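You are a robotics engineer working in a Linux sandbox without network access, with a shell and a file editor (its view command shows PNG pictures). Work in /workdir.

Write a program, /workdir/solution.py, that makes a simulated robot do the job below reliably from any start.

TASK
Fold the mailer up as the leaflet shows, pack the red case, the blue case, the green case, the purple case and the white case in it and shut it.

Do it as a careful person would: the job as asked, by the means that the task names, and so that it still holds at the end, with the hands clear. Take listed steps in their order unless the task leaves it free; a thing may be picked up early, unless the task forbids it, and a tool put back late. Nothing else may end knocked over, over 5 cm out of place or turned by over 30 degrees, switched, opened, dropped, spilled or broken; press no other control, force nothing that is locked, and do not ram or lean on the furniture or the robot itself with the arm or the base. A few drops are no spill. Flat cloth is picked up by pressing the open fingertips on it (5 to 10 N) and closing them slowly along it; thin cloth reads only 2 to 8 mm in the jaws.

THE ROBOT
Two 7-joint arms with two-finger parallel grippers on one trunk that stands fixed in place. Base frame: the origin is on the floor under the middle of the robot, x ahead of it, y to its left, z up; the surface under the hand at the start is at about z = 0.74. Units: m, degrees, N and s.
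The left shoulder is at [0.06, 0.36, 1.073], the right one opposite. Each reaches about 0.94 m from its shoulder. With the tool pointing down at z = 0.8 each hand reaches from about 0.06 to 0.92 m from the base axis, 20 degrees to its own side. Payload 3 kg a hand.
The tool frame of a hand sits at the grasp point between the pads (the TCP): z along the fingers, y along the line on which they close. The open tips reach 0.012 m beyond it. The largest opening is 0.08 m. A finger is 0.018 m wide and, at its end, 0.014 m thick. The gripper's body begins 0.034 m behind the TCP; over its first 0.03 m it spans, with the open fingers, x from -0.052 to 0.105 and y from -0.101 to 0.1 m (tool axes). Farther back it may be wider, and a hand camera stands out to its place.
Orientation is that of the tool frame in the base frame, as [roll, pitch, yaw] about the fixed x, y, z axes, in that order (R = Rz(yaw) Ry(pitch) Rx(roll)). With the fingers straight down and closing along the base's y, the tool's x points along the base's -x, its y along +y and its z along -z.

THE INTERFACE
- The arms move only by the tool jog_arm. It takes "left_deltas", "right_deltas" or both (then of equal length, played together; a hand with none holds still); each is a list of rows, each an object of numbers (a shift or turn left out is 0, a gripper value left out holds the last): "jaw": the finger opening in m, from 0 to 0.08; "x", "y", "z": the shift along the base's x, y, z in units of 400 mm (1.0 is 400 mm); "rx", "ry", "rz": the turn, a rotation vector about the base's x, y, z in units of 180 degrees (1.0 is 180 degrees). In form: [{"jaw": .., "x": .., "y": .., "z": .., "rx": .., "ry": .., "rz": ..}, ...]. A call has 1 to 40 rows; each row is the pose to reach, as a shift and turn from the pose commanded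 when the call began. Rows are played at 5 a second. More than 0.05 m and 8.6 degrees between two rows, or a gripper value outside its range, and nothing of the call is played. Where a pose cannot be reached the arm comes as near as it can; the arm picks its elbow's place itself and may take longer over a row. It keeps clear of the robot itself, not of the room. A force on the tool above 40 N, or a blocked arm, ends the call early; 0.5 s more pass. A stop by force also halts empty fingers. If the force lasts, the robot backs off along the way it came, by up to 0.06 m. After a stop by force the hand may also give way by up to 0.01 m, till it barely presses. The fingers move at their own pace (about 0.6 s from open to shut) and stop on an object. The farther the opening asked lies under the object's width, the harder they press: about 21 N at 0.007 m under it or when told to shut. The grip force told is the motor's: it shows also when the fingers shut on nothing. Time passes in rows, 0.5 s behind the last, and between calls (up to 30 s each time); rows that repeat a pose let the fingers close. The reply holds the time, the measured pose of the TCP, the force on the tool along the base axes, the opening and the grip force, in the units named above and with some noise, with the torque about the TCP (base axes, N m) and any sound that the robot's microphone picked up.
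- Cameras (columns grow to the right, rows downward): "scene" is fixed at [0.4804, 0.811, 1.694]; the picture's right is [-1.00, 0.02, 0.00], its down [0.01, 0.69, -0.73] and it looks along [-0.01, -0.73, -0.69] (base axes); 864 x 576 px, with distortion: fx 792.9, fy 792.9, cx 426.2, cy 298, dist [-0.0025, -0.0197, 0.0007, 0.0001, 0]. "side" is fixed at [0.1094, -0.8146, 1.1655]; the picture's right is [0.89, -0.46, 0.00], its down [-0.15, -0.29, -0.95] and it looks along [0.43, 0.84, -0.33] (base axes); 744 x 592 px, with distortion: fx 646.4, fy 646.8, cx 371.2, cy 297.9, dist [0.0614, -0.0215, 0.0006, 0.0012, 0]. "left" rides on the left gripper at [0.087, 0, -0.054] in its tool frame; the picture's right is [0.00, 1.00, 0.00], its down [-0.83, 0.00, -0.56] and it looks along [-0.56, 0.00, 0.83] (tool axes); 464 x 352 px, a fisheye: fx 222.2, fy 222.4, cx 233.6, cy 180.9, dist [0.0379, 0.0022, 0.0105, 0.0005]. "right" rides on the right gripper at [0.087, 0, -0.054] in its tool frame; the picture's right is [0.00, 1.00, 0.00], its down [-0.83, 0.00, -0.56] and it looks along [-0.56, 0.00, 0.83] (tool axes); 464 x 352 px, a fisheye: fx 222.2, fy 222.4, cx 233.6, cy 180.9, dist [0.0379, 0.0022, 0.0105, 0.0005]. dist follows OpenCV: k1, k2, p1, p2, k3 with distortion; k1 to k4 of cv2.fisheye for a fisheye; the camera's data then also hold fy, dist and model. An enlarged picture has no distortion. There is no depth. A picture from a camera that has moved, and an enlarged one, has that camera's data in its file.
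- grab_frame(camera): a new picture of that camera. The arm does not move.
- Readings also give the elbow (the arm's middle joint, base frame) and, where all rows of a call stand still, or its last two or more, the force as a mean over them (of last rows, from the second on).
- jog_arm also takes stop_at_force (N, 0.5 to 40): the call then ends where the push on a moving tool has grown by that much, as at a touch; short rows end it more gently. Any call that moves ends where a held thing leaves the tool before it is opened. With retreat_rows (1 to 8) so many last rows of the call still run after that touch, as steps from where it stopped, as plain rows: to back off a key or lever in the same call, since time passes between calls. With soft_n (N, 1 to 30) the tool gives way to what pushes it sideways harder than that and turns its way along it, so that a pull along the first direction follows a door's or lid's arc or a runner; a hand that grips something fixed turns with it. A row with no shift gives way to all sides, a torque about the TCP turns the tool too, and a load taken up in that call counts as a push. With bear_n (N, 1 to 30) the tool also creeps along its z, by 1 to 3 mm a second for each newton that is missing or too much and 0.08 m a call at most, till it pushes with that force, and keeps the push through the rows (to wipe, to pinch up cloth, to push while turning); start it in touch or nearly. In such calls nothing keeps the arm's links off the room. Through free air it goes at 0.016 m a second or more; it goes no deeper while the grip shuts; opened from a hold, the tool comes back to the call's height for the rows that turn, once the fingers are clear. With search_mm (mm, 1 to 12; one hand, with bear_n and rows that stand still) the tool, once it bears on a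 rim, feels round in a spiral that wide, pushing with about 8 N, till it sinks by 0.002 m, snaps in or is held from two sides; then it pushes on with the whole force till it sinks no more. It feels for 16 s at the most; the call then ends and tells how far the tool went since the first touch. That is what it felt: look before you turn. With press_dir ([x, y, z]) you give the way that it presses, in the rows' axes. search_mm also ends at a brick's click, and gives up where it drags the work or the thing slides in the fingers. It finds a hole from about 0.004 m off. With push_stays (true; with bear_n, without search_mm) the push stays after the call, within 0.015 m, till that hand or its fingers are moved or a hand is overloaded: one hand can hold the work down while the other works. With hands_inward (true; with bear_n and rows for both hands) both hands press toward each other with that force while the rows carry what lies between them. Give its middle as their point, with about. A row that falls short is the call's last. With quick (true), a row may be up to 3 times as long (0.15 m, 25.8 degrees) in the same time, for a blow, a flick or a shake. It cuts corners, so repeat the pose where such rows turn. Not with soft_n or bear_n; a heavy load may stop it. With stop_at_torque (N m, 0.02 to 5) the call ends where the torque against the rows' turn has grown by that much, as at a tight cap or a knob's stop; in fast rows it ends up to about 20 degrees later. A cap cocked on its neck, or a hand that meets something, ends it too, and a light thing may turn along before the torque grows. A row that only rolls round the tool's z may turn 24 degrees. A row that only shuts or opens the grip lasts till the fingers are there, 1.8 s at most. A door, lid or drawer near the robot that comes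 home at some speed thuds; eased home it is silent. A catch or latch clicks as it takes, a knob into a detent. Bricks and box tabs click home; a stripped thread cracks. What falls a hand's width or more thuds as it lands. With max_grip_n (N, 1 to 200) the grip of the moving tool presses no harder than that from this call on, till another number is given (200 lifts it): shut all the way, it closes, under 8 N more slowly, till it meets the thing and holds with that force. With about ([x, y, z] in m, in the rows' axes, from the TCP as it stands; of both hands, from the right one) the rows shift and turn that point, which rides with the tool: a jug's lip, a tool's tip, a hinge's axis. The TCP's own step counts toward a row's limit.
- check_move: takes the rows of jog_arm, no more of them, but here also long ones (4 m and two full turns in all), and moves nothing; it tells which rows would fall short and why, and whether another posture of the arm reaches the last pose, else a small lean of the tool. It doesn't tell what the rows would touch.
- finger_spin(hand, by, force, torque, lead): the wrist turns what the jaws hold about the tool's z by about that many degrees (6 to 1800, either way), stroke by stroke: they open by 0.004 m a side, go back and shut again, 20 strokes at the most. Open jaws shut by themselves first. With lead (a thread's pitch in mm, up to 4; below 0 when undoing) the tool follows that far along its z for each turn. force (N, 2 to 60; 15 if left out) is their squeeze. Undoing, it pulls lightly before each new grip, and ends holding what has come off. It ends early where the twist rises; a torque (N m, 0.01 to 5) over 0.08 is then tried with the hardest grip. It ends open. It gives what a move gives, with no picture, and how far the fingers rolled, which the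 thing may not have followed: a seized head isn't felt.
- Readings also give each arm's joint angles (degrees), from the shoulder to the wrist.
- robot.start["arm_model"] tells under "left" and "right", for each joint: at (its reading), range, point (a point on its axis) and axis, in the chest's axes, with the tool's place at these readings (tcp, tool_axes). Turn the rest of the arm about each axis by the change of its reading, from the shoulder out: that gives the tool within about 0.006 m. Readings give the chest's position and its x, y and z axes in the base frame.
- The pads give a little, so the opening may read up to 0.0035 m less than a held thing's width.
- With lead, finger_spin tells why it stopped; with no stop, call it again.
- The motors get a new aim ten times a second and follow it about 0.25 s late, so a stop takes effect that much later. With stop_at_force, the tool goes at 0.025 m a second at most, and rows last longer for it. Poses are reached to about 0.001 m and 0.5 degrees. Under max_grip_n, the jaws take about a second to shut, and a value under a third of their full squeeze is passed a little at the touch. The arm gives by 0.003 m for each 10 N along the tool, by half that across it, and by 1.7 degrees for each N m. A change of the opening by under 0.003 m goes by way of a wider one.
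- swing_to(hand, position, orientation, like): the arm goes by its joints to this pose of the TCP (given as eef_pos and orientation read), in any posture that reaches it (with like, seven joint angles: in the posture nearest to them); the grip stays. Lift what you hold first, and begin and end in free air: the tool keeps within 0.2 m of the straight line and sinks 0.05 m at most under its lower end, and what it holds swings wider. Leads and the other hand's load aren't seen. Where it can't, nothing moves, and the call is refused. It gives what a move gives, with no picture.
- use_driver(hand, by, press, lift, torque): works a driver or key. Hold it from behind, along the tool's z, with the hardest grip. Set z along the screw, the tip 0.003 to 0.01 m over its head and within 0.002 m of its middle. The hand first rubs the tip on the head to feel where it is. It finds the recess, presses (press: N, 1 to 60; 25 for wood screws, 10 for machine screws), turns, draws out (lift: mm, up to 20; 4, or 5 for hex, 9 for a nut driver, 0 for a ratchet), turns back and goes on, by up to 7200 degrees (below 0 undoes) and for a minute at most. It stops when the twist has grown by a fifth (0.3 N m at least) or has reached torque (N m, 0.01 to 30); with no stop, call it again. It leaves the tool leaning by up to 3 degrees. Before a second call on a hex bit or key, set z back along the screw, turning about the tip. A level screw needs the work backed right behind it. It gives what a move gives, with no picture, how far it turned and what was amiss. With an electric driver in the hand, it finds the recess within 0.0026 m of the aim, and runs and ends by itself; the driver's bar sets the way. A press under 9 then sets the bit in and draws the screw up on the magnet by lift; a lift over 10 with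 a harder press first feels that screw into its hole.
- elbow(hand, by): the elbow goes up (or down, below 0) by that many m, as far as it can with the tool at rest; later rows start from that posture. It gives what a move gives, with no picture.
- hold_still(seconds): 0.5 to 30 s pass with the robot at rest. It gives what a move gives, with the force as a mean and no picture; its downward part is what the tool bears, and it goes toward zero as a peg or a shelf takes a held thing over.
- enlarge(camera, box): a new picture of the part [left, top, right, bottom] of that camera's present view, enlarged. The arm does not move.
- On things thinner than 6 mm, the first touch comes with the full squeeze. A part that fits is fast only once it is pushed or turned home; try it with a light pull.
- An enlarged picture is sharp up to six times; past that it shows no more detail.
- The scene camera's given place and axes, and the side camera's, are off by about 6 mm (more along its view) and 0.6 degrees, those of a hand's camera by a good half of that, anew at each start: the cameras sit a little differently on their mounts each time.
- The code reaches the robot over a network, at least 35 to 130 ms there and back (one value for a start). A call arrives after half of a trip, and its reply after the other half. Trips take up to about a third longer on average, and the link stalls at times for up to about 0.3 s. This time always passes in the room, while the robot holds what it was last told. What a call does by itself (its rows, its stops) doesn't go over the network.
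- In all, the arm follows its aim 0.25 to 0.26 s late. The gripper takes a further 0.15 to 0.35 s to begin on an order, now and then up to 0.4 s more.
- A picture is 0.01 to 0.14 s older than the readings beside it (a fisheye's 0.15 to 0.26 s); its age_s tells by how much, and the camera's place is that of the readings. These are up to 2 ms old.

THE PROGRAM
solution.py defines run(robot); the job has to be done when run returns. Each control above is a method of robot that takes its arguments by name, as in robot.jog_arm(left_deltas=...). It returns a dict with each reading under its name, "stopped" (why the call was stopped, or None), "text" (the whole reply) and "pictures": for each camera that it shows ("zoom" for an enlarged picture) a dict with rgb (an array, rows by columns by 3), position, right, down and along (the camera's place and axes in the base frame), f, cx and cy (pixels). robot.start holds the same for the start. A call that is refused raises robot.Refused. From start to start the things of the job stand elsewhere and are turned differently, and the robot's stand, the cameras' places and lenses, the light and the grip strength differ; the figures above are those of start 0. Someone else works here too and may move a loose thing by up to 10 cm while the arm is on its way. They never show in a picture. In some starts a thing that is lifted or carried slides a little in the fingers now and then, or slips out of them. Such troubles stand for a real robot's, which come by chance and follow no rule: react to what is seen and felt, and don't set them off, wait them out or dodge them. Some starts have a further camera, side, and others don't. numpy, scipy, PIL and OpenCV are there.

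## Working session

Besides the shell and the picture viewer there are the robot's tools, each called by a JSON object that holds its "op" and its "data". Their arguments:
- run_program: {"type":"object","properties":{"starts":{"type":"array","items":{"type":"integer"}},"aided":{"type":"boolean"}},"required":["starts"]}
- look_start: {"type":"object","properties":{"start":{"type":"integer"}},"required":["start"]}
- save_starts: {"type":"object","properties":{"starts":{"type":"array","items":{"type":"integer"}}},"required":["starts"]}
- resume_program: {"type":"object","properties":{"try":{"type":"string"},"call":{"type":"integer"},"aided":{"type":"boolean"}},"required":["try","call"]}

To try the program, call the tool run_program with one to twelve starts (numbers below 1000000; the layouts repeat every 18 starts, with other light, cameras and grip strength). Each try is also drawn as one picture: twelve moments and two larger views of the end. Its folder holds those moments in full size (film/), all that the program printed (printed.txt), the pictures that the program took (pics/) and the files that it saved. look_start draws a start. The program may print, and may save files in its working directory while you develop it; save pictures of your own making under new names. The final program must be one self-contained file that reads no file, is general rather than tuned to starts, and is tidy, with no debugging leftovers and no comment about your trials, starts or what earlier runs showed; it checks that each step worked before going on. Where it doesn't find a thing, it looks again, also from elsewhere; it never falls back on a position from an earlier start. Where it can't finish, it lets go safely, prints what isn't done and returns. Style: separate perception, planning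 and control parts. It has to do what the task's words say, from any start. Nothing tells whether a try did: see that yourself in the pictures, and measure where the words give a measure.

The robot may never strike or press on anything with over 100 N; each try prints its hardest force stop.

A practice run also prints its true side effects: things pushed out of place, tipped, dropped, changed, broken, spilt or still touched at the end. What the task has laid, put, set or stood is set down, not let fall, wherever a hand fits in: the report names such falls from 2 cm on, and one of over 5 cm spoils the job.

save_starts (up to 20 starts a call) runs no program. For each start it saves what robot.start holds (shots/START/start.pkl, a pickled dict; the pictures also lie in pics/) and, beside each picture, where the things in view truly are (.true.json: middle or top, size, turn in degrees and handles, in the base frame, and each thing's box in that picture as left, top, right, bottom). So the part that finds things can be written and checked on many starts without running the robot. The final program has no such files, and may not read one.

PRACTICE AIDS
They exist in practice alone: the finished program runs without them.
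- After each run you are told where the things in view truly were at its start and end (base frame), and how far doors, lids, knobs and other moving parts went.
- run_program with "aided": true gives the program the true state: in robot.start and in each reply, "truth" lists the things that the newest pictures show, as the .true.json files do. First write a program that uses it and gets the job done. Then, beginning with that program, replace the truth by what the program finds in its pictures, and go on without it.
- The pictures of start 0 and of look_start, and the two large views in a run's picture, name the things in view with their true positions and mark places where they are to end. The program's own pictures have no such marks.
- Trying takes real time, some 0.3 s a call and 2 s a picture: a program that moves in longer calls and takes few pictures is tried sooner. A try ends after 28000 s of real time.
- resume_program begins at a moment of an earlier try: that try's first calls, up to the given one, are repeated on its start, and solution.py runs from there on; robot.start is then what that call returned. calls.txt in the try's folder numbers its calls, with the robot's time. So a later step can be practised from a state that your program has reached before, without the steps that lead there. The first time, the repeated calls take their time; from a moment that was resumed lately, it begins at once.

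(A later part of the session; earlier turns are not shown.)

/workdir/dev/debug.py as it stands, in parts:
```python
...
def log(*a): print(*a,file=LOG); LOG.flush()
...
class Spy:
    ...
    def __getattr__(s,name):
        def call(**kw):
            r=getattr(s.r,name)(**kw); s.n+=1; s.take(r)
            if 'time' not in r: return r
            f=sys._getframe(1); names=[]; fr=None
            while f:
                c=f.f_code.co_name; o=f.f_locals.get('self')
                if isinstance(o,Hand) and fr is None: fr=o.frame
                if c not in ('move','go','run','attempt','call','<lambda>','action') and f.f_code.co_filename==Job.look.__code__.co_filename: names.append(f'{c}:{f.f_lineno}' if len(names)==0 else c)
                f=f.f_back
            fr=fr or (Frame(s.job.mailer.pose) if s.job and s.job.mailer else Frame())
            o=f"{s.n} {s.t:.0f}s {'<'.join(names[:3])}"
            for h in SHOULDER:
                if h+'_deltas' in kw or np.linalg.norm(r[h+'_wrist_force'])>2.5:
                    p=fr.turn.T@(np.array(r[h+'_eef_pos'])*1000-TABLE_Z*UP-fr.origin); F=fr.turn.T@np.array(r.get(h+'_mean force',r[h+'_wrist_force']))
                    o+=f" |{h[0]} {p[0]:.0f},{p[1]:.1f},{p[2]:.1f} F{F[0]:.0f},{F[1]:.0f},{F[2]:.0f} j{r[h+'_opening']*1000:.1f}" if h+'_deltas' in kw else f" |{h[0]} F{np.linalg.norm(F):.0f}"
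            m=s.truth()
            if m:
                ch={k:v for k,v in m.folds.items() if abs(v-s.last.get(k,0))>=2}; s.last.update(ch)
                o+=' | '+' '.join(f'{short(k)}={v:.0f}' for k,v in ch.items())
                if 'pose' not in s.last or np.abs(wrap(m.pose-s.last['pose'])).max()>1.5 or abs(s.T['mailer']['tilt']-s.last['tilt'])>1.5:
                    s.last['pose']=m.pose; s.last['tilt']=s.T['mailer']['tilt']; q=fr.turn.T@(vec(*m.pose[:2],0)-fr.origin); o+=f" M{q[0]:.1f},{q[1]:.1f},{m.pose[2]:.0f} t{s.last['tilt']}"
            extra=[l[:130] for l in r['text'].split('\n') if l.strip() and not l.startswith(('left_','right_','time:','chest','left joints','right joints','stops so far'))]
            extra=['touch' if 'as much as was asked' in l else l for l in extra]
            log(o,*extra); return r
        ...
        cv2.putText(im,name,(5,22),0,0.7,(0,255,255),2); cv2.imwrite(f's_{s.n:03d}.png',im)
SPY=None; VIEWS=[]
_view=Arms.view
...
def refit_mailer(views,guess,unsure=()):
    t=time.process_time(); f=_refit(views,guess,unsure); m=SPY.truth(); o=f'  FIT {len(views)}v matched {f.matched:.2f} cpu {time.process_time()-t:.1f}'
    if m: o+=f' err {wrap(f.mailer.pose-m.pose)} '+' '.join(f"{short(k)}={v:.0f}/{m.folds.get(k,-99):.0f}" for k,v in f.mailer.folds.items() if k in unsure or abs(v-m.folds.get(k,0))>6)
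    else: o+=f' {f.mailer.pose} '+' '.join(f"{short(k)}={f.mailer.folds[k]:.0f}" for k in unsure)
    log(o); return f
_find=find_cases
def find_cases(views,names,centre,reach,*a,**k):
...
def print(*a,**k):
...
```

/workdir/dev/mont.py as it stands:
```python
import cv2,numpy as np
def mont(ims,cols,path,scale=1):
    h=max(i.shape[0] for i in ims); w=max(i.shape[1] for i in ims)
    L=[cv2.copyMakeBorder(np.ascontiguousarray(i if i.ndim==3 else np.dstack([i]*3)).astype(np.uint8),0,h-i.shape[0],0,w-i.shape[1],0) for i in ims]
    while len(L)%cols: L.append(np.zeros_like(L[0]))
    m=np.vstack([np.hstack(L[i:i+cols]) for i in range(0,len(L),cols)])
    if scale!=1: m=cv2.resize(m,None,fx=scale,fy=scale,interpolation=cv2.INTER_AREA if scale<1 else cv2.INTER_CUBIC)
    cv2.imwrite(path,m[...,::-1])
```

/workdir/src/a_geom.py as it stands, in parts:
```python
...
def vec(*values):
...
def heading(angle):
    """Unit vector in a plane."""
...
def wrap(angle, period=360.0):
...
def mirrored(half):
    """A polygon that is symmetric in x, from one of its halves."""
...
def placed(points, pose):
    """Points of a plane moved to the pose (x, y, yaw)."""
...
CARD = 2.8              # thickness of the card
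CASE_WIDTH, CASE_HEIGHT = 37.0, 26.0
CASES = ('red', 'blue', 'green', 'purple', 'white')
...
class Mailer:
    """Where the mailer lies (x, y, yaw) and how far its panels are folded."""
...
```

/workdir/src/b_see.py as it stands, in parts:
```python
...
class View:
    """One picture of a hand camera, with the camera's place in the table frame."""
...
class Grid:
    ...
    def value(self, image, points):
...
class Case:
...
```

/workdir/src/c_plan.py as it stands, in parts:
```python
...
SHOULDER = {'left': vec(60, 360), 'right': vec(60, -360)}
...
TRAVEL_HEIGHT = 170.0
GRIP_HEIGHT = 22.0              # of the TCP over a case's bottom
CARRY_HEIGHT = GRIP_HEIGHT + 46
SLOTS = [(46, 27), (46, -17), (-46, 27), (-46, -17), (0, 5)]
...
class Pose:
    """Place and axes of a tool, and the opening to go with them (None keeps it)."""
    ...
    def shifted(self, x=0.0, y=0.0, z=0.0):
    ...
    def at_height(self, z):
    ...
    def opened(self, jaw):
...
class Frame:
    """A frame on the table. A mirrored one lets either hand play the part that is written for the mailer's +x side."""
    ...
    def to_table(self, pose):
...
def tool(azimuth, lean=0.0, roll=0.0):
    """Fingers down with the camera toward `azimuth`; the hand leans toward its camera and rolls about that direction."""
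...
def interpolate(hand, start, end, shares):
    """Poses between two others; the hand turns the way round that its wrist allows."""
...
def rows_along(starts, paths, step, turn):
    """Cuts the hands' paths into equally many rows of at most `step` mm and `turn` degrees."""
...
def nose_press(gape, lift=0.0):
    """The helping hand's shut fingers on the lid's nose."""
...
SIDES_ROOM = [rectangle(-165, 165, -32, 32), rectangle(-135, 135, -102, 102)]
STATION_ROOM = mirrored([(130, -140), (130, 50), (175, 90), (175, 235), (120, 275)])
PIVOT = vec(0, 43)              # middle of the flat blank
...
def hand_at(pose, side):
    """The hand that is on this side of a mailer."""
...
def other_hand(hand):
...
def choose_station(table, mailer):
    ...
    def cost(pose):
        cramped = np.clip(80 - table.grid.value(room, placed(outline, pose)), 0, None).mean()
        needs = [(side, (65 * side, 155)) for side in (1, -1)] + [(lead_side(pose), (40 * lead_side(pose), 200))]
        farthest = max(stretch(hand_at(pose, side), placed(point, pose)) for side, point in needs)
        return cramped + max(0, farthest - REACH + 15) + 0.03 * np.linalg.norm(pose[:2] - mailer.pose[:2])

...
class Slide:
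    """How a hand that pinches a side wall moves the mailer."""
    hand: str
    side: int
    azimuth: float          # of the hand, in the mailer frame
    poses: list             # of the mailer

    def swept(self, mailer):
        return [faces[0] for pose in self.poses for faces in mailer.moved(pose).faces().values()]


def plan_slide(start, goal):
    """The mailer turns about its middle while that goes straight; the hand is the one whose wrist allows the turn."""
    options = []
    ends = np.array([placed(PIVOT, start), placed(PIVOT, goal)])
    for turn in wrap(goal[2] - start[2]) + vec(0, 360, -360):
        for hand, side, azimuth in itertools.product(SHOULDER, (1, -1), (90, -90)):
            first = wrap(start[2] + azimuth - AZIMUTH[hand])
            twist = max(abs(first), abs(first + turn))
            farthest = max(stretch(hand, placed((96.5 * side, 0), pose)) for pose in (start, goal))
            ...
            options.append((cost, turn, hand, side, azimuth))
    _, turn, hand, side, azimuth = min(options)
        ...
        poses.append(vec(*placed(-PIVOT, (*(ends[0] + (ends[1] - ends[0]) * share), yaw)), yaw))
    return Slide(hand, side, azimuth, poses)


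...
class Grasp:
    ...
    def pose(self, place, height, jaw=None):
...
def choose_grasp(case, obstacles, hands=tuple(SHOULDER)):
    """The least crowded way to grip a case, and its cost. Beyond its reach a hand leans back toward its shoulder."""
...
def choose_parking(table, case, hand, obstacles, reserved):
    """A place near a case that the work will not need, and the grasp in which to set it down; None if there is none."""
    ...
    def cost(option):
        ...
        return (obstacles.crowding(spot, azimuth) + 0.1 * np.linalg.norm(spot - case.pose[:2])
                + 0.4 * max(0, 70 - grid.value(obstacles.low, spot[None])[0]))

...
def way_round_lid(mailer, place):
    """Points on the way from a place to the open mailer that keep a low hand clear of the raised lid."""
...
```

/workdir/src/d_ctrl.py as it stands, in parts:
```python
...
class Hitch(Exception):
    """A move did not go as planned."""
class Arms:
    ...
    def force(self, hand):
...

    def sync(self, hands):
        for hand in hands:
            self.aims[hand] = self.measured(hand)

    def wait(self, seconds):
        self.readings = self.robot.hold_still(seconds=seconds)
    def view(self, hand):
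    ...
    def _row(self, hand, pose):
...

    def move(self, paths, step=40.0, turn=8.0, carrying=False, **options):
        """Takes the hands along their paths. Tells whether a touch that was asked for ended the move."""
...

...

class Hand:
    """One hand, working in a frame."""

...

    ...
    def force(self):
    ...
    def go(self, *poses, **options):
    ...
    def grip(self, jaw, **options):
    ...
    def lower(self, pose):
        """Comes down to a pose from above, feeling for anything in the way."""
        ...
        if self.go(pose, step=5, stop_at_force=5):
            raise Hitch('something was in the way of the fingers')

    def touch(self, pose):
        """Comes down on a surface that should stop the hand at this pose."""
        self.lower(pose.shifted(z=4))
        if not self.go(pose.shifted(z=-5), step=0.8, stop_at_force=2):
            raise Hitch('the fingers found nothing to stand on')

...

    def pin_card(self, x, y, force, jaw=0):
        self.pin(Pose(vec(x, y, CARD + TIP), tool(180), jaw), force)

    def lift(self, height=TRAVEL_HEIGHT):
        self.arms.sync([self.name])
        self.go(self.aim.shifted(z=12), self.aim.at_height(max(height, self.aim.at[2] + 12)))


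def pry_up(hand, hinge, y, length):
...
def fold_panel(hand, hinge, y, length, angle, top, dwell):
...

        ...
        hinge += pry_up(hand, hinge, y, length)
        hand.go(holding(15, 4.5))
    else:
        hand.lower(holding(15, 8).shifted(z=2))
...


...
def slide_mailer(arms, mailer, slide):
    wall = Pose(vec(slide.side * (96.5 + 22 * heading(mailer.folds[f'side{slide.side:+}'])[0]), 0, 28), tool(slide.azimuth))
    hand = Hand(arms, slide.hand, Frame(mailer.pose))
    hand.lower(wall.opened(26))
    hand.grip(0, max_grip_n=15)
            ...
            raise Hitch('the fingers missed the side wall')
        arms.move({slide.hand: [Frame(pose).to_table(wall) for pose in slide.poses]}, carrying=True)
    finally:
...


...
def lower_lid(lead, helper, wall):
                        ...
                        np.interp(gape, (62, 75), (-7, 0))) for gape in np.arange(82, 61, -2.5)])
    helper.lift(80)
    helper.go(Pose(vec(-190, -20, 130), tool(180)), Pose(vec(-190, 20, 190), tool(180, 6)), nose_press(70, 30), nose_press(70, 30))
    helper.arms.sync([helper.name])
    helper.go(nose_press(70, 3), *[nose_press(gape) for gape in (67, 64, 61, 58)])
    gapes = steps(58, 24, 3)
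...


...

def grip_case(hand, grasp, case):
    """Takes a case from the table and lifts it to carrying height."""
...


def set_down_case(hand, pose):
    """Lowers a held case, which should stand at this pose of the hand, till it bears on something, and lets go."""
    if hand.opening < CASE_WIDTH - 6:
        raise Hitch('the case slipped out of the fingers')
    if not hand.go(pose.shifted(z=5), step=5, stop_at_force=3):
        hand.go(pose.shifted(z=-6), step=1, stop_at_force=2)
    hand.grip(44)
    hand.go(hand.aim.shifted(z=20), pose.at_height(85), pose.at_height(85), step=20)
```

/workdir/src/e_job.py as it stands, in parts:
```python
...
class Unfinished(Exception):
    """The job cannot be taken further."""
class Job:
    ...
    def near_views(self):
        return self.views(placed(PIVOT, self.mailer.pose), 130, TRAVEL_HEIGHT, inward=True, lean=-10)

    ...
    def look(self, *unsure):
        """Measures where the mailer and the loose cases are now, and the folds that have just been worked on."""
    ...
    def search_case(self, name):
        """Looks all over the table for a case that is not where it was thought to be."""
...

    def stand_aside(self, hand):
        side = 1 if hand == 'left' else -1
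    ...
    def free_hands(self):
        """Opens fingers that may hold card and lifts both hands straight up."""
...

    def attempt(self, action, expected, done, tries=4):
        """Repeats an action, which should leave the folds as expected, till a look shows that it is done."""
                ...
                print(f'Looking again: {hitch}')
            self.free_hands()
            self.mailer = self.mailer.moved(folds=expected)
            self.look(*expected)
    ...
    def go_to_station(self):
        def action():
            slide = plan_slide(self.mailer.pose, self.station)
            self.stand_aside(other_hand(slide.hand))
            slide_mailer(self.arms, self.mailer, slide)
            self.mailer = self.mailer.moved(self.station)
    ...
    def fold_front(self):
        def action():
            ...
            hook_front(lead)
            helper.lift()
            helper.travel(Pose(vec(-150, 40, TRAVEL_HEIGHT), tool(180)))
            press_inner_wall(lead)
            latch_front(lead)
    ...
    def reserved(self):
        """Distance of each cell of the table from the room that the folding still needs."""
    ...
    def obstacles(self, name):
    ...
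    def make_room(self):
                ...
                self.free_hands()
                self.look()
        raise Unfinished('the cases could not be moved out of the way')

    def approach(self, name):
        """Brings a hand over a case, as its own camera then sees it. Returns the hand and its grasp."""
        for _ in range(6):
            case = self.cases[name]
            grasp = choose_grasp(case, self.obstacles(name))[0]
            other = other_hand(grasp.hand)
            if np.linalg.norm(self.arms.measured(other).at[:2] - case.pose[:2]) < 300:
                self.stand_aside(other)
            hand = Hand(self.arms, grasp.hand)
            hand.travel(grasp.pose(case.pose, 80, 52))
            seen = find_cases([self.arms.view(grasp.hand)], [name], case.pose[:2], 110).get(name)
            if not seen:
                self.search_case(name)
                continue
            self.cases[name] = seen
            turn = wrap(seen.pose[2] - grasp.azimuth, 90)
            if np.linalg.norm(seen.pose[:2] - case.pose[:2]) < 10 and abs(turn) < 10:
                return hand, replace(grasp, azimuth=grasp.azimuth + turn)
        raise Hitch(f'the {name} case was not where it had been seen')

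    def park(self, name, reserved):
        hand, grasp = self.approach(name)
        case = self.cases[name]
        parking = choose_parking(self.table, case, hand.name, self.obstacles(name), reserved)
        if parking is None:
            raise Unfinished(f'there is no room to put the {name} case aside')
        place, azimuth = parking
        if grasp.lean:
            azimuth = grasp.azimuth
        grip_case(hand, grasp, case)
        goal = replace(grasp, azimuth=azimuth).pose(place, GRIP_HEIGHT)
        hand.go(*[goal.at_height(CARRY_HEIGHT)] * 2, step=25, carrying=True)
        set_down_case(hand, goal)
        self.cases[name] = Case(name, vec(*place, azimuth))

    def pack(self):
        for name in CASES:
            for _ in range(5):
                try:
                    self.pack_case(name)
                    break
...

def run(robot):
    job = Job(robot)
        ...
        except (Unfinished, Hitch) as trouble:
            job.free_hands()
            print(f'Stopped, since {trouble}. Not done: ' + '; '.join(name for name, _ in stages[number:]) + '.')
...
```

```bash
cd /workdir; ./lg 055; ./lg 055_start4 '0|1|2|3' | head -70
```

```text
== 055_start0
  mailer [ 488.2 -113.3  -69.2] edge [343.9 -12.   -2. ] station [427.3 -59.9 -92. ] lead 1
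62 138s fold_panel:1065<fold_sides |l 143,1.3,12.4 F-0,0,1 j0.0 |  stopped in row 1 (left hand): the force on the tool passed its limit at 40 N (the readings are from after the stop); the commanded
  PRINT Looking again: stopped in row 1 (left hand): the force on the tool passed its limit at 40 N (the readings are from after the stop); the commanded pose is now the measured one
97 229s lift:1034<free_hands<fold_ears |l 471,-54.9,88.8 F0,-1,1 j0.0 |  left hand out of reach, approached as far as the arm can: row 4 (row 4: the arm would meet the other arm; short by 0.036 m and 
99 232s travel:973<views<near_views |l -64,0.6,94.0 F0,-0,1 j0.0 |r 78,79.1,170.6 F-1,-0,0 j0.0 |  left hand out of reach, approached as far as the arm can: row 1 (row 1: the arm would meet the other 
#### FAILED a pose was out of reach
  PRINT FAILED a pose was out of reach
100 233s lift:1034<free_hands |l 471,-54.7,94.0 F-1,0,0 j0.0 |  left hand out of reach, approached as far as the arm can: row 1 (row 1: the arm would meet the other arm; short by 0.012 m and 0.0
  TRUE fw=0 wt=0 iw=-0 bw=0 l=-0 f=0 s+=84 fe+=81 be+=83 w+=-0 s-=86 fe-=-11 be-=-11 w-=-0 | r[-238.   94.   13.] b[-83. 294.  13.] g[-235.   -1.   13.] p[199. 144.  13.] w[194.  23.  13.]
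== 055_start3
  mailer [478.9  31.6 104.7] edge [345.7   3.    0.5] station [431.1 -51.2 -89.5] lead 1
41 79s travel:973<travel<lower |r -82,13.1,175.9 F-1,-0,-0 j0.1 |  right hand out of reach, approached as far as the arm can: row 9 (row 9: the arm would meet the other arm; short by 0.029 m and 1.
  PRINT Looking again: a pose was out of reach
145 330s park:1535<make_room<fold_ears |l 468,3.6,67.8 F-0,0,-1 j36.6 |  left hand out of reach, approached as far as the arm can: row 10 (row 10: the arm would meet the other arm; short by 0.019 m an
  PRINT Looking again: a pose was out of reach
147 333s lift:1034<free_hands<make_room |l 469,3.5,73.2 F1,0,-0 j50.4 |  left hand out of reach, approached as far as the arm can: row 1 (row 1: the arm would meet the other arm; short by 0.008 m and 
148 334s travel:973<views<near_views |l -47,38.6,73.1 F-0,-1,-0 j50.4 |r -146,100.1,170.1 F0,-0,-1 j80.0 |  left hand out of reach, approached as far as the arm can: row 1 (row 1: the arm would meet t
#### FAILED a pose was out of reach
  PRINT FAILED a pose was out of reach
149 334s lift:1034<free_hands |l 469,3.6,73.1 F-1,0,-0 j50.4 |  left hand out of reach, approached as far as the arm can: row 1 (row 1: the arm would meet the other arm; short by 0.012 m and 0.0
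  TRUE fw=0 wt=0 iw=-0 bw=0 l=-0 f=-0 s+=86 fe+=84 be+=81 w+=0 s-=87 fe-=54 be-=45 w-=0 | r[-46.  41.  16.] b[ -88. -231.   13.] g[  20. -220.   13.] p[-353.    7.   13.] w[-317. -148.   13.]
== 055_start4
  mailer [547.7  11.4 -76.6] edge [350.   0.   0.] station [435.  35. -90.] lead -1
52 121s fold_panel:1065<fold_sides |l 145,0.6,12.3 F0,-2,2 j13.9 |r F4 |  stopped in row 1 (left hand): the force on the tool passed its limit at 40 N (the readings are from after the stop); the comma
  PRINT Looking again: stopped in row 1 (left hand): the force on the tool passed its limit at 40 N (the readings are from after the stop); the commanded pose is now the measured one
#### END 120 286 s
  TRUE fw=0 wt=-0 iw=-0 bw=0 l=0 f=-0 s+=82 fe+=78 be+=82 w+=0 s-=87 fe-=80 be-=84 w-=-0 | r[-251.  125.   13.] b[-200.  314.   13.] g[-210.  207.   13.] p[216.   1.  13.] w[159. 318.  13.]
== 055_start7
  mailer [641.6  82.3 -83.3] edge [496.1   4.3   0.5] station [580.4  85.1 -89.5] lead -1
#### END 110 269 s
  TRUE fw=0 wt=-0 iw=-0 bw=-0 l=0 f=-0 s+=83 fe+=80 be+=83 w+=0 s-=87 fe-=80 be-=84 w-=0 | r[-198.   22.   13.] b[-217.  213.   13.] g[-182.  285.   13.] p[212. 175.  13.] w[207.  76.  13.]
== 055_start4
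#### 0 finding the mailer and the cases (call 0, 0 s)
  mailer [547.7  11.4 -76.6] edge [350.   0.   0.] station [435.  35. -90.] lead -1
#### 1 folding up the sides (call 9, 9 s)
  CASES  green:[634. 240.] m0.87 e1.7 a-1
12 23s grip_case:1239<park<make_room |l 633,237.3,21.0 F-0,0,-1 j52.0 | 
13 25s grip:1010<grip_case<park |l 633,237.4,21.0 F-0,-0,0 j36.3 | 
14 27s grip_case:1245<park<make_room |l 633,237.8,67.5 F-0,-1,-0 j36.3 | 
15 29s park:1535<make_room<fold_sides |l 641,244.8,67.1 F-1,0,0 j36.3 | 
16 31s set_down_case:1252<park<make_room |l 640,244.7,26.9 F0,-1,-0 j36.3 | 
17 33s set_down_case:1253<park<make_room |l 641,244.8,21.0 F-0,-0,-1 j36.3 |  touch
18 35s grip:1010<set_down_case<park |l 640,245.2,20.9 F-0,-0,-0 j43.8 | 
19 36s set_down_case:1255<park<make_room |l 641,246.1,84.9 F0,0,0 j43.8 | 
21 43s lower:1015<touch<pin |l -59,0.4,18.3 F-0,0,-0 j0.0 | 
22 45s touch:1021<pin<pin_card |l -59,0.5,15.4 F1,0,0 j0.0 |  touch
23 46s pin:1027<pin_card<fold_sides |l -58,1.0,14.9 F-7,-5,24 j0.0 |  M1.6,0.9,-76 t0
25 51s lower:1015<touch<pry_up |l F28 |r 148,-0.1,17.1 F0,0,0 j0.0 | 
26 53s touch:1021<pry_up<fold_panel |l F28 |r 149,1.3,12.3 F1,-0,2 j0.0 |  touch
27 56s pry_up:1043<fold_panel<fold_sides |l F28 |r 144,0.7,12.6 F9,-0,1 j0.0 | 
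28 57s pry_up:1043<fold_panel<fold_sides |l F28 |r 144,0.7,12.6 F12,-1,3 j0.0 | 
29 63s pry_up:1052<fold_panel<fold_sides |l F28 |r 133,0.5,39.9 F10,-1,5 j0.0 | s+=44
30 64s pry_up:1053<fold_panel<fold_sides |l F28 |r 148,-0.9,35.0 F-1,0,-1 j0.0 | s+=17
31 65s fold_panel:1065<fold_sides |l F27 |r 147,-1.1,13.5 F-0,-0,0 j0.0 | 
32 69s fold_panel:1068<fold_sides |l F28 |r 101,-0.7,41.9 F4,0,0 j0.0 | s+=105
33 72s fold_panel:1072<fold_sides |l F27 |r 84,-0.1,32.9 F11,-4,11 j0.0 | s+=143 fe+=-16 be+=-16
34 84s wait:921<fold_panel<fold_sides |l F27 |r F10 | s+=146 fe+=-28 be+=-28
35 87s fold_panel:1074<fold_sides |l F28 |r 128,-0.0,64.6 F-0,0,-0 j0.0 | s+=87 fe+=-13 be+=-13
  FIT 2v matched 0.92 cpu 0.6 err [ 0.3  0.4 -0.7] s+=91/87
42 98s lower:1015<touch<pin |r -58,-0.5,21.2 F0,-1,0 j0.0 | 
43 100s touch:1021<pin<pin_card |r -58,-1.2,15.4 F0,-0,-0 j0.0 |  touch
44 102s pin:1027<pin_card<fold_sides |r -57,-0.0,15.0 F-3,-8,24 j0.0 | 
46 107s lower:1015<touch<pry_up |l 148,0.0,14.7 F0,-0,-1 j0.2 |r F29 | 
47 109s touch:1021<pry_up<fold_panel |l 148,-0.3,12.6 F0,-1,1 j0.2 |r F29 |  M0.2,1.8,-76 t0 touch
48 111s pry_up:1043<fold_panel<fold_sides |l 142,-0.1,12.1 F4,1,0 j0.2 |r F28 | 
49 113s pry_up:1043<fold_panel<fold_sides |l 142,0.0,12.2 F15,-2,6 j0.2 |r F28 | 
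50 119s pry_up:1052<fold_panel<fold_sides |l 129,0.8,39.3 F8,0,4 j0.2 |r F28 | s-=51
51 120s pry_up:1053<fold_panel<fold_sides |l 146,-0.8,33.5 F-1,-0,-0 j0.2 |r F29 | s-=22
52 121s fold_panel:1065<fold_sides |l 145,0.6,12.3 F0,-2,2 j13.9 |r F4 |  stopped in row 1 (left hand): the force on the tool passed its limit at 40 N (the readings are from after the stop);
  PRINT Looking again: stopped in row 1 (left hand): the force on the tool passed its limit at 40 N (the readings are from after the stop); the commanded pose is now the measured one
  FIT 2v matched 0.91 cpu 0.5 err [-0.1  0.8 -0.6] s-=22/22
59 132s lower:1015<touch<pin |r -60,0.5,19.1 F-0,-1,-1 j0.0 | 
60 134s touch:1021<pin<pin_card |r -60,1.7,15.3 F0,0,1 j0.0 |  touch
61 136s pin:1027<pin_card<fold_sides |r -60,2.8,15.1 F-3,-8,24 j0.0 |  M-0.1,1.1,-76 t0
63 141s lower:1015<fold_panel<fold_sides |l 150,-1.6,14.7 F-1,-0,1 j0.0 |r F27 | 
64 145s fold_panel:1068<fold_sides |l 102,-1.1,41.8 F4,0,-0 j0.0 |r F28 | s-=100
65 148s fold_panel:1072<fold_sides |l 83,-0.6,33.1 F9,-3,10 j0.0 |r F27 | s-=142 fe-=-15 be-=-15
66 160s wait:921<fold_panel<fold_sides |l F10 |r F27 | s-=145 fe-=-26 be-=-26
67 163s fold_panel:1074<fold_sides |l 129,-2.4,63.2 F0,0,-1 j0.0 |r F27 | s-=86 fe-=-12 be-=-12
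  FIT 2v matched 0.84 cpu 0.7 err [ 0.1  0.7 -0.6] s-=90/86
#### 2 folding in the ears (call 72, 169 s)
74 175s lower:1015<touch<pin |l -62,-0.8,19.1 F-0,0,1 j0.0 | 
75 177s touch:1021<pin<pin_card |l -62,-0.2,15.3 F0,1,1 j0.0 |  touch
76 179s pin:1027<pin_card<fold_ears |l -61,0.3,15.1 F-4,-5,18 j0.0 | 
78 183s lower:1015<fold_ear<fold_ears |l F22 |r 118,-84.6,38.3 F1,0,-0 j0.1 | fe+=-10
79 188s fold_ear:1082<fold_ears |l F20 |r 70,-44.4,38.8 F0,-0,-0 j0.1 | s+=84 fe+=136 M2.1,1.5,-76 t0
80 192s wait:921<fold_ear<fold_ears |l F20 | 
81 195s fold_ear:1084<fold_ears |l F20 |r 77,-81.9,79.4 F-1,0,-0 j0.1 | fe+=78
83 199s lower:1015<fold_ear<fold_ears |l F21 |r 119,84.2,37.8 F1,0,-0 j0.1 | be+=-10
84 204s fold_ear:1082<fold_ears |l F20 |r 71,44.8,37.7 F-0,1,1 j0.1 | s+=86 be+=142
85 209s wait:921<fold_ear<fold_ears |l F19 | 
86 211s fold_ear:1084<fold_ears |l F18 |r 78,81.4,76.4 F-0,0,-1 j0.1 | s+=82 be+=82
  FIT 2v matched 0.93 cpu 0.9 err [ 0.3  0.9 -0.7] s+=88/82 fe+=78/78 be+=87/82
93 222s lower:1015<touch<pin |r -63,-0.5,19.9 F1,-0,-1 j0.2 | 
94 225s touch:1021<pin<pin_card |r -64,-1.1,15.6 F0,0,0 j0.2 |  touch
95 227s pin:1027<pin_card<fold_ears |r -64,0.0,14.9 F-2,-6,18 j0.2 | 
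97 231s lower:1015<fold_ear<fold_ears |l 119,-83.7,35.3 F0,-0,-1 j0.0 |r F21 | 
98 236s fold_ear:1082<fold_ears |l 70,-44.5,35.1 F0,-0,0 j0.0 |r F21 | s-=84 fe-=140 M0.9,0.9,-76 t0
99 241s wait:921<fold_ear<fold_ears |r F21 | 
100 243s fold_ear:1084<fold_ears |l 76,-80.6,73.5 F-0,0,0 j0.0 |r F19 | fe-=80
102 247s lower:1015<fold_ear<fold_ears |l 118,82.2,35.0 F1,0,0 j0.0 |r F20 | 
```

```bash
cd /workdir && ./lg 055_start3 '2' | tail -n 28 | cut -c1-150; ./lg 055_start4 3
```

```text
107 236s lower:1015<fold_ear<fold_ears |l 118,-84.7,35.8 F0,-0,-1 j0.0 |r F21 | 
108 241s fold_ear:1082<fold_ears |l 70,-44.9,35.4 F0,-0,1 j0.0 |r F22 | fe+=146 M-0.1,-3.7,105 t0
109 246s wait:921<fold_ear<fold_ears |r F21 | 
110 247s fold_ear:1084<fold_ears |l 79,-80.7,74.8 F0,0,1 j0.0 |r F20 | s+=84 fe+=84
112 252s lower:1015<fold_ear<fold_ears |l 119,81.7,36.2 F-0,-0,-0 j0.0 |r F21 | 
113 257s fold_ear:1082<fold_ears |l 71,41.4,35.9 F-1,0,0 j0.0 |r F22 | s+=86 be+=142
114 261s wait:921<fold_ear<fold_ears |r F20 | 
115 264s fold_ear:1084<fold_ears |l 76,76.3,77.1 F-1,0,-0 j0.0 |r F21 | be+=81
  FIT 2v matched 0.90 cpu 0.8 err [-1.2 -0.3 -0.4] fe+=86/84 be+=87/81
122 276s lower:1015<touch<pin |l -59,-2.0,18.8 F-1,1,-0 j0.0 | 
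123 277s touch:1021<pin<pin_card |l -60,-2.0,15.3 F0,0,1 j0.0 |  touch
124 279s pin:1027<pin_card<fold_ears |l -59,-2.0,15.0 F-5,4,19 j0.0 | 
126 283s lower:1015<fold_ear<fold_ears |l F22 |r 118,-85.5,36.0 F-0,-1,-0 j0.2 | 
127 288s fold_ear:1082<fold_ears |l F20 |r 68,-46.5,37.3 F-3,-5,0 j0.2 | s-=94 fe-=95 M2.5,8.7,96 t0
128 293s wait:921<fold_ear<fold_ears |l F20 |r F5 | 
129 295s fold_ear:1084<fold_ears |l F20 |r 77,-79.4,75.8 F-1,-0,0 j0.2 | s-=87 fe-=54
131 299s lower:1015<fold_ear<fold_ears |l F21 |r 121,84.2,37.3 F-0,1,0 j0.2 | 
132 304s fold_ear:1082<fold_ears |l F21 |r 72,44.2,35.1 F2,3,-2 j0.2 | s-=93 be-=80 M-26.3,-19.4,108 t0
133 309s wait:921<fold_ear<fold_ears |l F21 |r F4 | 
134 310s fold_ear:1084<fold_ears |l F20 |r 80,80.4,77.2 F-0,-0,-0 j0.2 | s-=87 be-=45
  FIT 2v matched 0.87 cpu 1.0 err [-1.1  0.5  0.1] be+=87/81 fe-=87/54 be-=46/45
  CASES  red:[536. 220.] m0.69 e1.3 a0
142 324s grip_case:1239<park<make_room |l 536,219.4,23.2 F-1,-1,-1 j52.2 | 
143 326s grip:1010<grip_case<park |l 536,219.4,23.2 F-0,0,0 j36.6 | 
144 328s grip_case:1245<park<make_room |l 535,220.6,69.2 F0,-0,0 j36.6 | 
145 330s park:1535<make_room<fold_ears |l 468,3.6,67.8 F-0,0,-1 j36.6 |  left hand out of reach, approached as far as the arm can: row 10 (row 10: the
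  PRINT Looking again: a pose was out of reach
146 332s grip:1010<free_hands<make_room |l 469,3.6,68.9 F-0,0,-0 j50.4 | 
== 055_start4
#### 3 bringing the mailer to the edge of the table (call 110, 263 s)
113 274s lower:1015<slide_mailer<go_to_station |l -97,0.4,28.0 F0,1,-0 j26.0 | 
114 277s grip:1010<slide_mailer<go_to_station |l -97,0.4,28.0 F-0,-0,0 j2.8 | s-=90
115 280s slide_mailer:1095<go_to_station |l -146,-90.0,29.3 F0,-0,0 j2.8 |  M-51.5,-113.6,-90 t0
116 281s grip:1010<slide_mailer<go_to_station |l -146,-89.9,28.6 F-0,0,-0 j26.0 | s-=87
  FIT 2v matched 0.92 cpu 0.3 err [ 0.2  0.4 -0.1] fe-=87/80
```

```bash
cd /workdir/dev && cat > vw.py <<'E'
from load import *
def views(run):
    d=glob.glob('/workdir/runs/'+run+'*')[0]; return pickle.load(open(d+'/views.pkl','rb'))
def mk(e): return View(e['hand'],e['pic'],e['opening'],e['mount'],e['grey'])
TN={'front wall':'front wall','wall top':'wall top','inner wall':'inner wall','back wall':'back wall','lid':'lid','flap':'lid flap'}
for _s,_w in ((1,'right'),(-1,'left')):
    TN.update({f'side{_s:+}':_w+' side',f'front ear{_s:+}':_w+' front ear',f'back ear{_s:+}':_w+' back ear',f'wing{_s:+}':_w+' lid wing'})
def true(e):
    T=e['T']; m=T['mailer']; return Mailer(vec(*np.array(m['centre'][:2])*1000,m['yaw']),{k:T['mailer '+v]['now'] for k,v in TN.items() if 'mailer '+v in T})
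if __name__=='__main__':
    V=views(sys.argv[1]); ns=[int(x) for x in sys.argv[2:]]
    if not ns: print([(e['n'],e['hand'][0]) for e in V])
    else: mont([e['pic']['rgb'] for e in V if e['n'] in ns],2 if len(ns)<5 else 3,'../v/m.png',1.5 if len(ns)<3 else 1.2 if len(ns)<5 else 1)
E
python3 vw.py 055_start3; python3 vw.py 055_start3 138 139
```

```text
[(2, 'l'), (3, 'r'), (5, 'l'), (6, 'r'), (8, 'l'), (9, 'r'), (11, 'r'), (21, 'l'), (32, 'l'), (45, 'l'), (46, 'r'), (66, 'l'), (67, 'r'), (69, 'r'), (71, 'r'), (100, 'l'), (101, 'r'), (119, 'l'), (120, 'r'), (138, 'l'), (139, 'r'), (141, 'l')]
```

View /workdir/v/m.png

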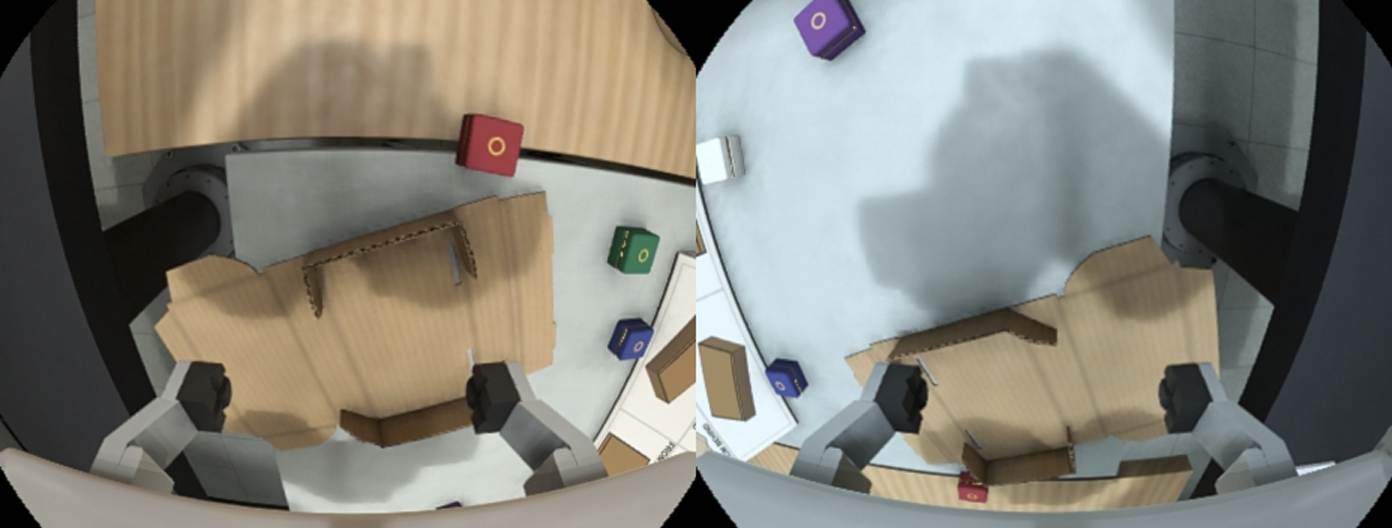

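```bash
cd /workdir && python3 - <<'E'
def sub(p,a,b,n=1):
    s=open(p).read(); assert s.count(a)>=1,(p,a); open(p,'w').write(s.replace(a,b))
C='src/d_ctrl.py'; J='src/e_job.py'; P='src/c_plan.py'
s=open(C).read()
a=s.index("    def move(self, paths"); b=s.index("class Hand:")
s=s[:a]+'''    def _note_aim(self, hand, poses, reply, touched_in, options):
        """Keeps track of the commanded pose, from which the next rows count."""
        measured = self.measured(hand)
        if touched_in:
            before, after = [self.aims[hand], *poses][touched_in - 1:touched_in + 1]
            way = (after.at - before.at) / (np.linalg.norm(after.at - before.at) + 1e-9)
            self.aims[hand] = Pose(after.at + way * (way @ (measured.at - after.at)), after.axes)
        elif reply['stopped'] or 'out of reach' in reply['text']:
            self.aims[hand] = measured
        elif 'bear_n' in options:
            self.aims[hand] = poses[-1].at_height(measured.at[2] - 0.3 * self.force(hand)[2]).opened(None)
        else:
            self.aims[hand] = poses[-1].opened(None)

    def settle(self, hand, gain):
        """In free air, moves the noted aim part of the way to the measured pose, or all the way if that is far off."""
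        aim, measured = self.aims[hand], self.measured(hand)
        self.aims[hand], = interpolate(hand, aim, measured, [1 if np.linalg.norm(aim.at - measured.at) > 5 else gain])

    def move(self, paths, step=40.0, turn=8.0, carrying=False, **options):
        """Takes the hands along their paths. Tells whether a touch that was asked for ended the move."""
        rows = rows_along(self.aims, paths, step, turn)
        while all(rows.values()):
            deltas = {f'{hand}_deltas': [self._row(hand, pose) for pose in poses[:40]] for hand, poses in rows.items()}
            try:
                self.readings = reply = self.robot.jog_arm(**deltas, **options)
            except self.robot.Refused as refusal:
                raise Hitch(f'a move was refused: {refusal}') from refusal
            text = reply['text']
            self.clicks += ''.join(re.findall(r'heard:.*', text)).count('click')
            stop = re.search(r'stopped in row (\\d+)', text)
            played = int(stop[1]) if stop else 40
            touched = 'as much as was asked' in text
            for hand, poses in rows.items():
                self._note_aim(hand, poses[:40], reply, touched and min(played, len(poses)), options)
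            if touched:
                return True
            if reply['stopped'] and (carrying or 'held thing left' not in text):
                raise Hitch(reply['stopped'])
            if any(float(m) > 0.005 or float(degrees) > 3 for m, degrees in re.findall(r'short by ([\\d.]+) m and ([\\d.]+)', text)):
                raise Hitch('a pose was out of reach')
            rows = {hand: poses[played:] for hand, poses in rows.items()}
        return False

    def way_for(self, hand, poses):
        """Where the other hand has to go, if it is idle, to let this one pass through the poses."""
        other = other_hand(hand)
        idle, side = self.aims[other], np.sign(SHOULDER[other][1])
        points = np.concatenate([np.linspace(a.at, b.at, 6) for a, b in zip([self.aims[hand], *poses], poses)])
        gap = 245 + 60 * max(abs(pose.axes[1, 1]) for pose in (*poses, idle))
        ahead = points[:, 0] - idle.at[0]
        needed = (side * points[:, 1] + np.sqrt(np.clip(gap ** 2 - 0.3 * ahead ** 2, 0, None))).max()
        if idle.at[2] < 75 or side * idle.at[1] > needed - 10:
            return {}
        return {other: Pose(vec(min(idle.at[0], 720), side * needed, 200), tool(90 * side))}

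    def travel(self, goals):
        """Takes the hands up, across and down to poses in free air; one after the other where they might meet."""
        if len(goals) == 1:
            (hand, goal), = goals.items()
            goals = {**self.way_for(hand, [goal]), **goals}
        starts = {hand: self.aims[hand] for hand in goals}
        rises = {hand: max(0, TRAVEL_HEIGHT - start.at[2]) for hand, start in starts.items()}
        turns = [list(goals)]
        if len(goals) == 2:
            left, right = (np.linspace(starts[hand].at[:2], goals[hand].at[:2], 10) for hand in ('left', 'right'))
            gaps = np.linalg.norm(left - right, axis=1)
            if gaps[0] < 250:
                rises = dict.fromkeys(goals, max(rises.values()))
            if gaps.min() < min(240, gaps[0] - 20, gaps[-1] - 20):
                left_first = np.linalg.norm(left[-1] - right[0]) > np.linalg.norm(right[-1] - left[0])
                turns = [[hand] for hand in sorted(goals, reverse=not left_first)]
        for hands in turns:
            self.move({hand: [starts[hand].shifted(z=rises[hand]), goals[hand].at_height(max(goals[hand].at[2], TRAVEL_HEIGHT)),
                              goals[hand], goals[hand]] for hand in hands})
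        for hand in goals:
            self.settle(hand, 0.25)


'''+s[b:]
open(C,'w').write(s)
sub(C,'''    def sync(self, hands):
        for hand in hands:
            self.aims[hand] = self.measured(hand)

''','')
sub(C,'''            raise Hitch('something was in the way of the fingers')

    def touch''','''            raise Hitch('something was in the way of the fingers')
        if np.linalg.norm(self.force) < 2:
            self.arms.settle(self.name, 0.4)

    def touch''')
sub(C,"        self.lower(pose.shifted(z=4))\n","        self.lower(pose.shifted(z=4.5))\n")
sub(C,"def pin_card(self, x, y, force, jaw=0):","def pin_card(self, x, y, force, jaw=36):")
sub(C,'''
    def lift(self, height=TRAVEL_HEIGHT):
        self.arms.sync([self.name])
        self.go(self.aim.shifted(z=12), self.aim.at_height(max(height, self.aim.at[2] + 12)))
''','')
sub(C,"        hand.go(holding(15, 4.5))\n","        hand.go(holding(15, 4.5).shifted(z=5), holding(15, 4.5).shifted(z=0.5), step=5)\n")
sub(C,'''    helper.lift(80)
    helper.go(Pose(vec(-190, -20, 130), tool(180)), Pose(vec(-190, 20, 190), tool(180, 6)), nose_press(70, 30), nose_press(70, 30))
    helper.arms.sync([helper.name])
''','''    helper.go(helper.aim.shifted(z=18), helper.aim.shifted(y=-40, z=36), Pose(vec(-190, -20, 130), tool(180)), step=20)
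    helper.go(Pose(vec(-190, 20, 190), tool(180, 6)), nose_press(70, 30), nose_press(70, 30))
    helper.arms.settle(helper.name, 0.5)
''')
s=open(C).read(); a=s.index("def grip_case")
s=s[:a]+'''def set_down_case(hand, pose):
    """Lowers a held case, which should stand at this pose of the hand, till it bears on something, and lets go."""
    if not hand.go(pose.shifted(z=5), step=5, stop_at_force=3):
        hand.go(pose.shifted(z=-6), step=1, stop_at_force=2)
    hand.grip(44)
    hand.go(hand.aim.shifted(z=20), pose.at_height(85), pose.at_height(85), step=20)


def move_case(hand, start, way, goal):
    """Takes a case from one pose of the hand to another, low over the table. If that fails, it is put back."""
    def holding():
        return abs(hand.opening - CASE_WIDTH + 1) < 3.5

    if hand.go(start.shifted(z=22), start, step=5, stop_at_force=5):
        raise Hitch('something was in the way of the fingers')
    hand.grip(0, max_grip_n=200)
    if not holding():
        hand.grip(52)
        raise Hitch('the fingers did not close on the case')
    try:
        hand.go(start.at_height(CARRY_HEIGHT), step=15, carrying=True)
        hand.go(*way, *[goal.at_height(CARRY_HEIGHT)] * 2, step=25, carrying=True)
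    except Hitch:
        if holding():
            hand.go(hand.aim.at_height(CARRY_HEIGHT), start.at_height(CARRY_HEIGHT), step=25)
            set_down_case(hand, start)
        raise
    if not holding():
        raise Hitch('the case slipped out of the fingers')
    set_down_case(hand, goal)
'''
open(C,'w').write(s)
sub(P,"STATION_ROOM = mirrored([(130, -140), (130, 50), (175, 90), (175, 235), (120, 275)])","STATION_ROOM = mirrored([(118, -140), (118, 95), (160, 112), (160, 198), (90, 262)])")
sub(P,"np.clip(80 - table.grid.value","np.clip(95 - table.grid.value")
sub(P,"                + 0.4 * max(0, 70 - grid.value(obstacles.low, spot[None])[0]))","                + 0.4 * (max(0, 70 - grid.value(obstacles.low, spot[None])[0]) + max(0, 50 - grid.value(reserved, spot[None])[0])))")
s=open(J).read(); a=s.index("    def stand_aside"); b=s.index("    def attempt")
s=s[:a]+'''    def make_way(self, hand, poses):
        if goals := self.arms.way_for(hand, poses):
            self.arms.move({other: [self.arms.aims[other].at_height(200), goal] for other, goal in goals.items()})

    def let_go(self):
        """Opens fingers that hold card."""
        for name in SHOULDER:
            hand = Hand(self.arms, name)
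            if self.arms.readings[f'{name}_grasp_force'] > 5 and hand.opening > 0.8:
                with suppress(Hitch):
                    hand.grip(hand.opening + 18)

'''+s[b:]
a=s.index("    def approach"); b=s.index("def run(")
s=s[:a]+'''    def approach(self, name):
        """Brings a hand over a case, as its own camera then sees it. Returns the grasp."""
        for _ in range(6):
            case = self.cases[name]
            grasp = choose_grasp(case, self.obstacles(name))[0]
            self.arms.travel({grasp.hand: grasp.pose(case.pose, 80, 52)})
            seen = find_cases([self.arms.view(grasp.hand)], [name], case.pose[:2], 110).get(name)
            if not seen:
                self.search_case(name)
                continue
            self.cases[name] = seen
            turn = wrap(seen.pose[2] - grasp.azimuth, 90)
            if np.linalg.norm(seen.pose[:2] - case.pose[:2]) < 10 and abs(turn) < 10:
                return replace(grasp, azimuth=grasp.azimuth + turn)
        raise Hitch(f'the {name} case was not where it had been seen')

    def park(self, name, reserved):
        grasp = self.approach(name)
        case = self.cases[name]
        parking = choose_parking(self.table, case, grasp.hand, self.obstacles(name), reserved)
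        if parking is None:
            raise Unfinished(f'there is no room to put the {name} case aside')
        place, azimuth = parking[0], grasp.azimuth if grasp.lean else parking[1]
        goal = replace(grasp, azimuth=azimuth).pose(place, GRIP_HEIGHT)
        self.make_way(grasp.hand, [goal])
        move_case(Hand(self.arms, grasp.hand), grasp.pose(case.pose, GRIP_HEIGHT), [], goal)
        self.cases[name] = Case(name, vec(*place, azimuth))

    def pack(self):
        for name in CASES:
            for _ in range(5):
                try:
                    self.pack_case(name)
                    break
                except Hitch as hitch:
                    print(f'Looking again: {hitch}')
                    self.look()
            else:
                raise Unfinished(f'the {name} case could not be packed')
        self.look()

    def pack_case(self, name):
        if choose_grasp(self.cases[name], self.obstacles(name))[0].lean > 2:
            self.park(name, self.reserved())
        grasp = self.approach(name)
        case = self.cases[name]
        free = [slot for slot in SLOTS if all(np.linalg.norm(placed(slot, self.mailer.pose) - packed.pose[:2]) > 25
                                              for packed in self.packed.values())]
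        slot = min(free, key=lambda slot: (not slot[0], np.linalg.norm(placed(slot, self.mailer.pose) - case.pose[:2])))
        azimuth = self.mailer.pose[2] - 90 if slot[0] else self.mailer.pose[2] + 180 * (grasp.hand != hand_at(self.mailer.pose, 1))
        goal = Pose(vec(*placed(slot, self.mailer.pose), GRIP_HEIGHT + CARD), tool(azimuth))
        way = [grasp.pose(point, CARRY_HEIGHT) for point in way_round_lid(self.mailer, case.pose)]
        self.make_way(grasp.hand, [*way, goal])
        move_case(Hand(self.arms, grasp.hand), grasp.pose(case.pose, GRIP_HEIGHT), way, goal)
        self.packed[name] = replace(self.cases.pop(name), pose=vec(*goal.at[:2], azimuth))


'''+s[b:]
s=s.replace("            self.free_hands()\n            self.mailer","            self.let_go()\n            self.mailer").replace("                self.free_hands()\n                self.look()","                self.look()").replace("job.free_hands()","job.let_go()")
s=s.replace("            self.stand_aside(other_hand(slide.hand))\n","            self.make_way(slide.hand, [Frame(pose).to_table(slide.grip) for pose in [self.mailer.pose, *slide.poses[::-4][::-1]]])\n")
s=s.replace('''            helper.lift()
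            helper.travel(Pose(vec(-150, 40, TRAVEL_HEIGHT), tool(180)))
''','''            helper.go(helper.aim.at_height(70), Pose(vec(-170, 60, TRAVEL_HEIGHT), tool(180)))
''')
s=s.replace("TRAVEL_HEIGHT, inward=True, lean=-10)","TRAVEL_HEIGHT, inward=True)")
open(J,'w').write(s)
sub(P,'''    hand: str
    side: int
    azimuth: float          # of the hand, in the mailer frame
''','''    hand: str
    grip: Pose              # in the mailer frame
''')
sub(P,"    return Slide(hand, side, azimuth, poses)","    return Slide(hand, Pose(vec(98 * side, 0, 28), tool(azimuth)), poses)")
sub(C,'''    wall = Pose(vec(slide.side * (96.5 + 22 * heading(mailer.folds[f'side{slide.side:+}'])[0]), 0, 28), tool(slide.azimuth))
''','')
sub(C,"hand.lower(wall.opened(26))","hand.lower(slide.grip.opened(26))")
sub(C,"Frame(pose).to_table(wall)","Frame(pose).to_table(slide.grip)")
D='dev/debug.py'
sub(D,"job.free_hands()","job.let_go()")
sub(D,"    log(o); return f\n","    if m and TRUE_FOLDS: f.mailer.folds.update({k:max(0,m.folds[k]) for k in f.mailer.folds if k in m.folds}); f.matched=max(f.matched,.61)\n    log(o); return f\n")
sub(D,"SPY=None;","TRUE_FOLDS=True; SPY=None;")
sub(D,"names.append(f'{c}:{f.f_lineno}' if len(names)==0 else c)","names.append(c)")
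sub(D,"'<'.join(names[:3])","'<'.join(names[:2])")
E
./mk dev 8
```

```text
(no output)
```

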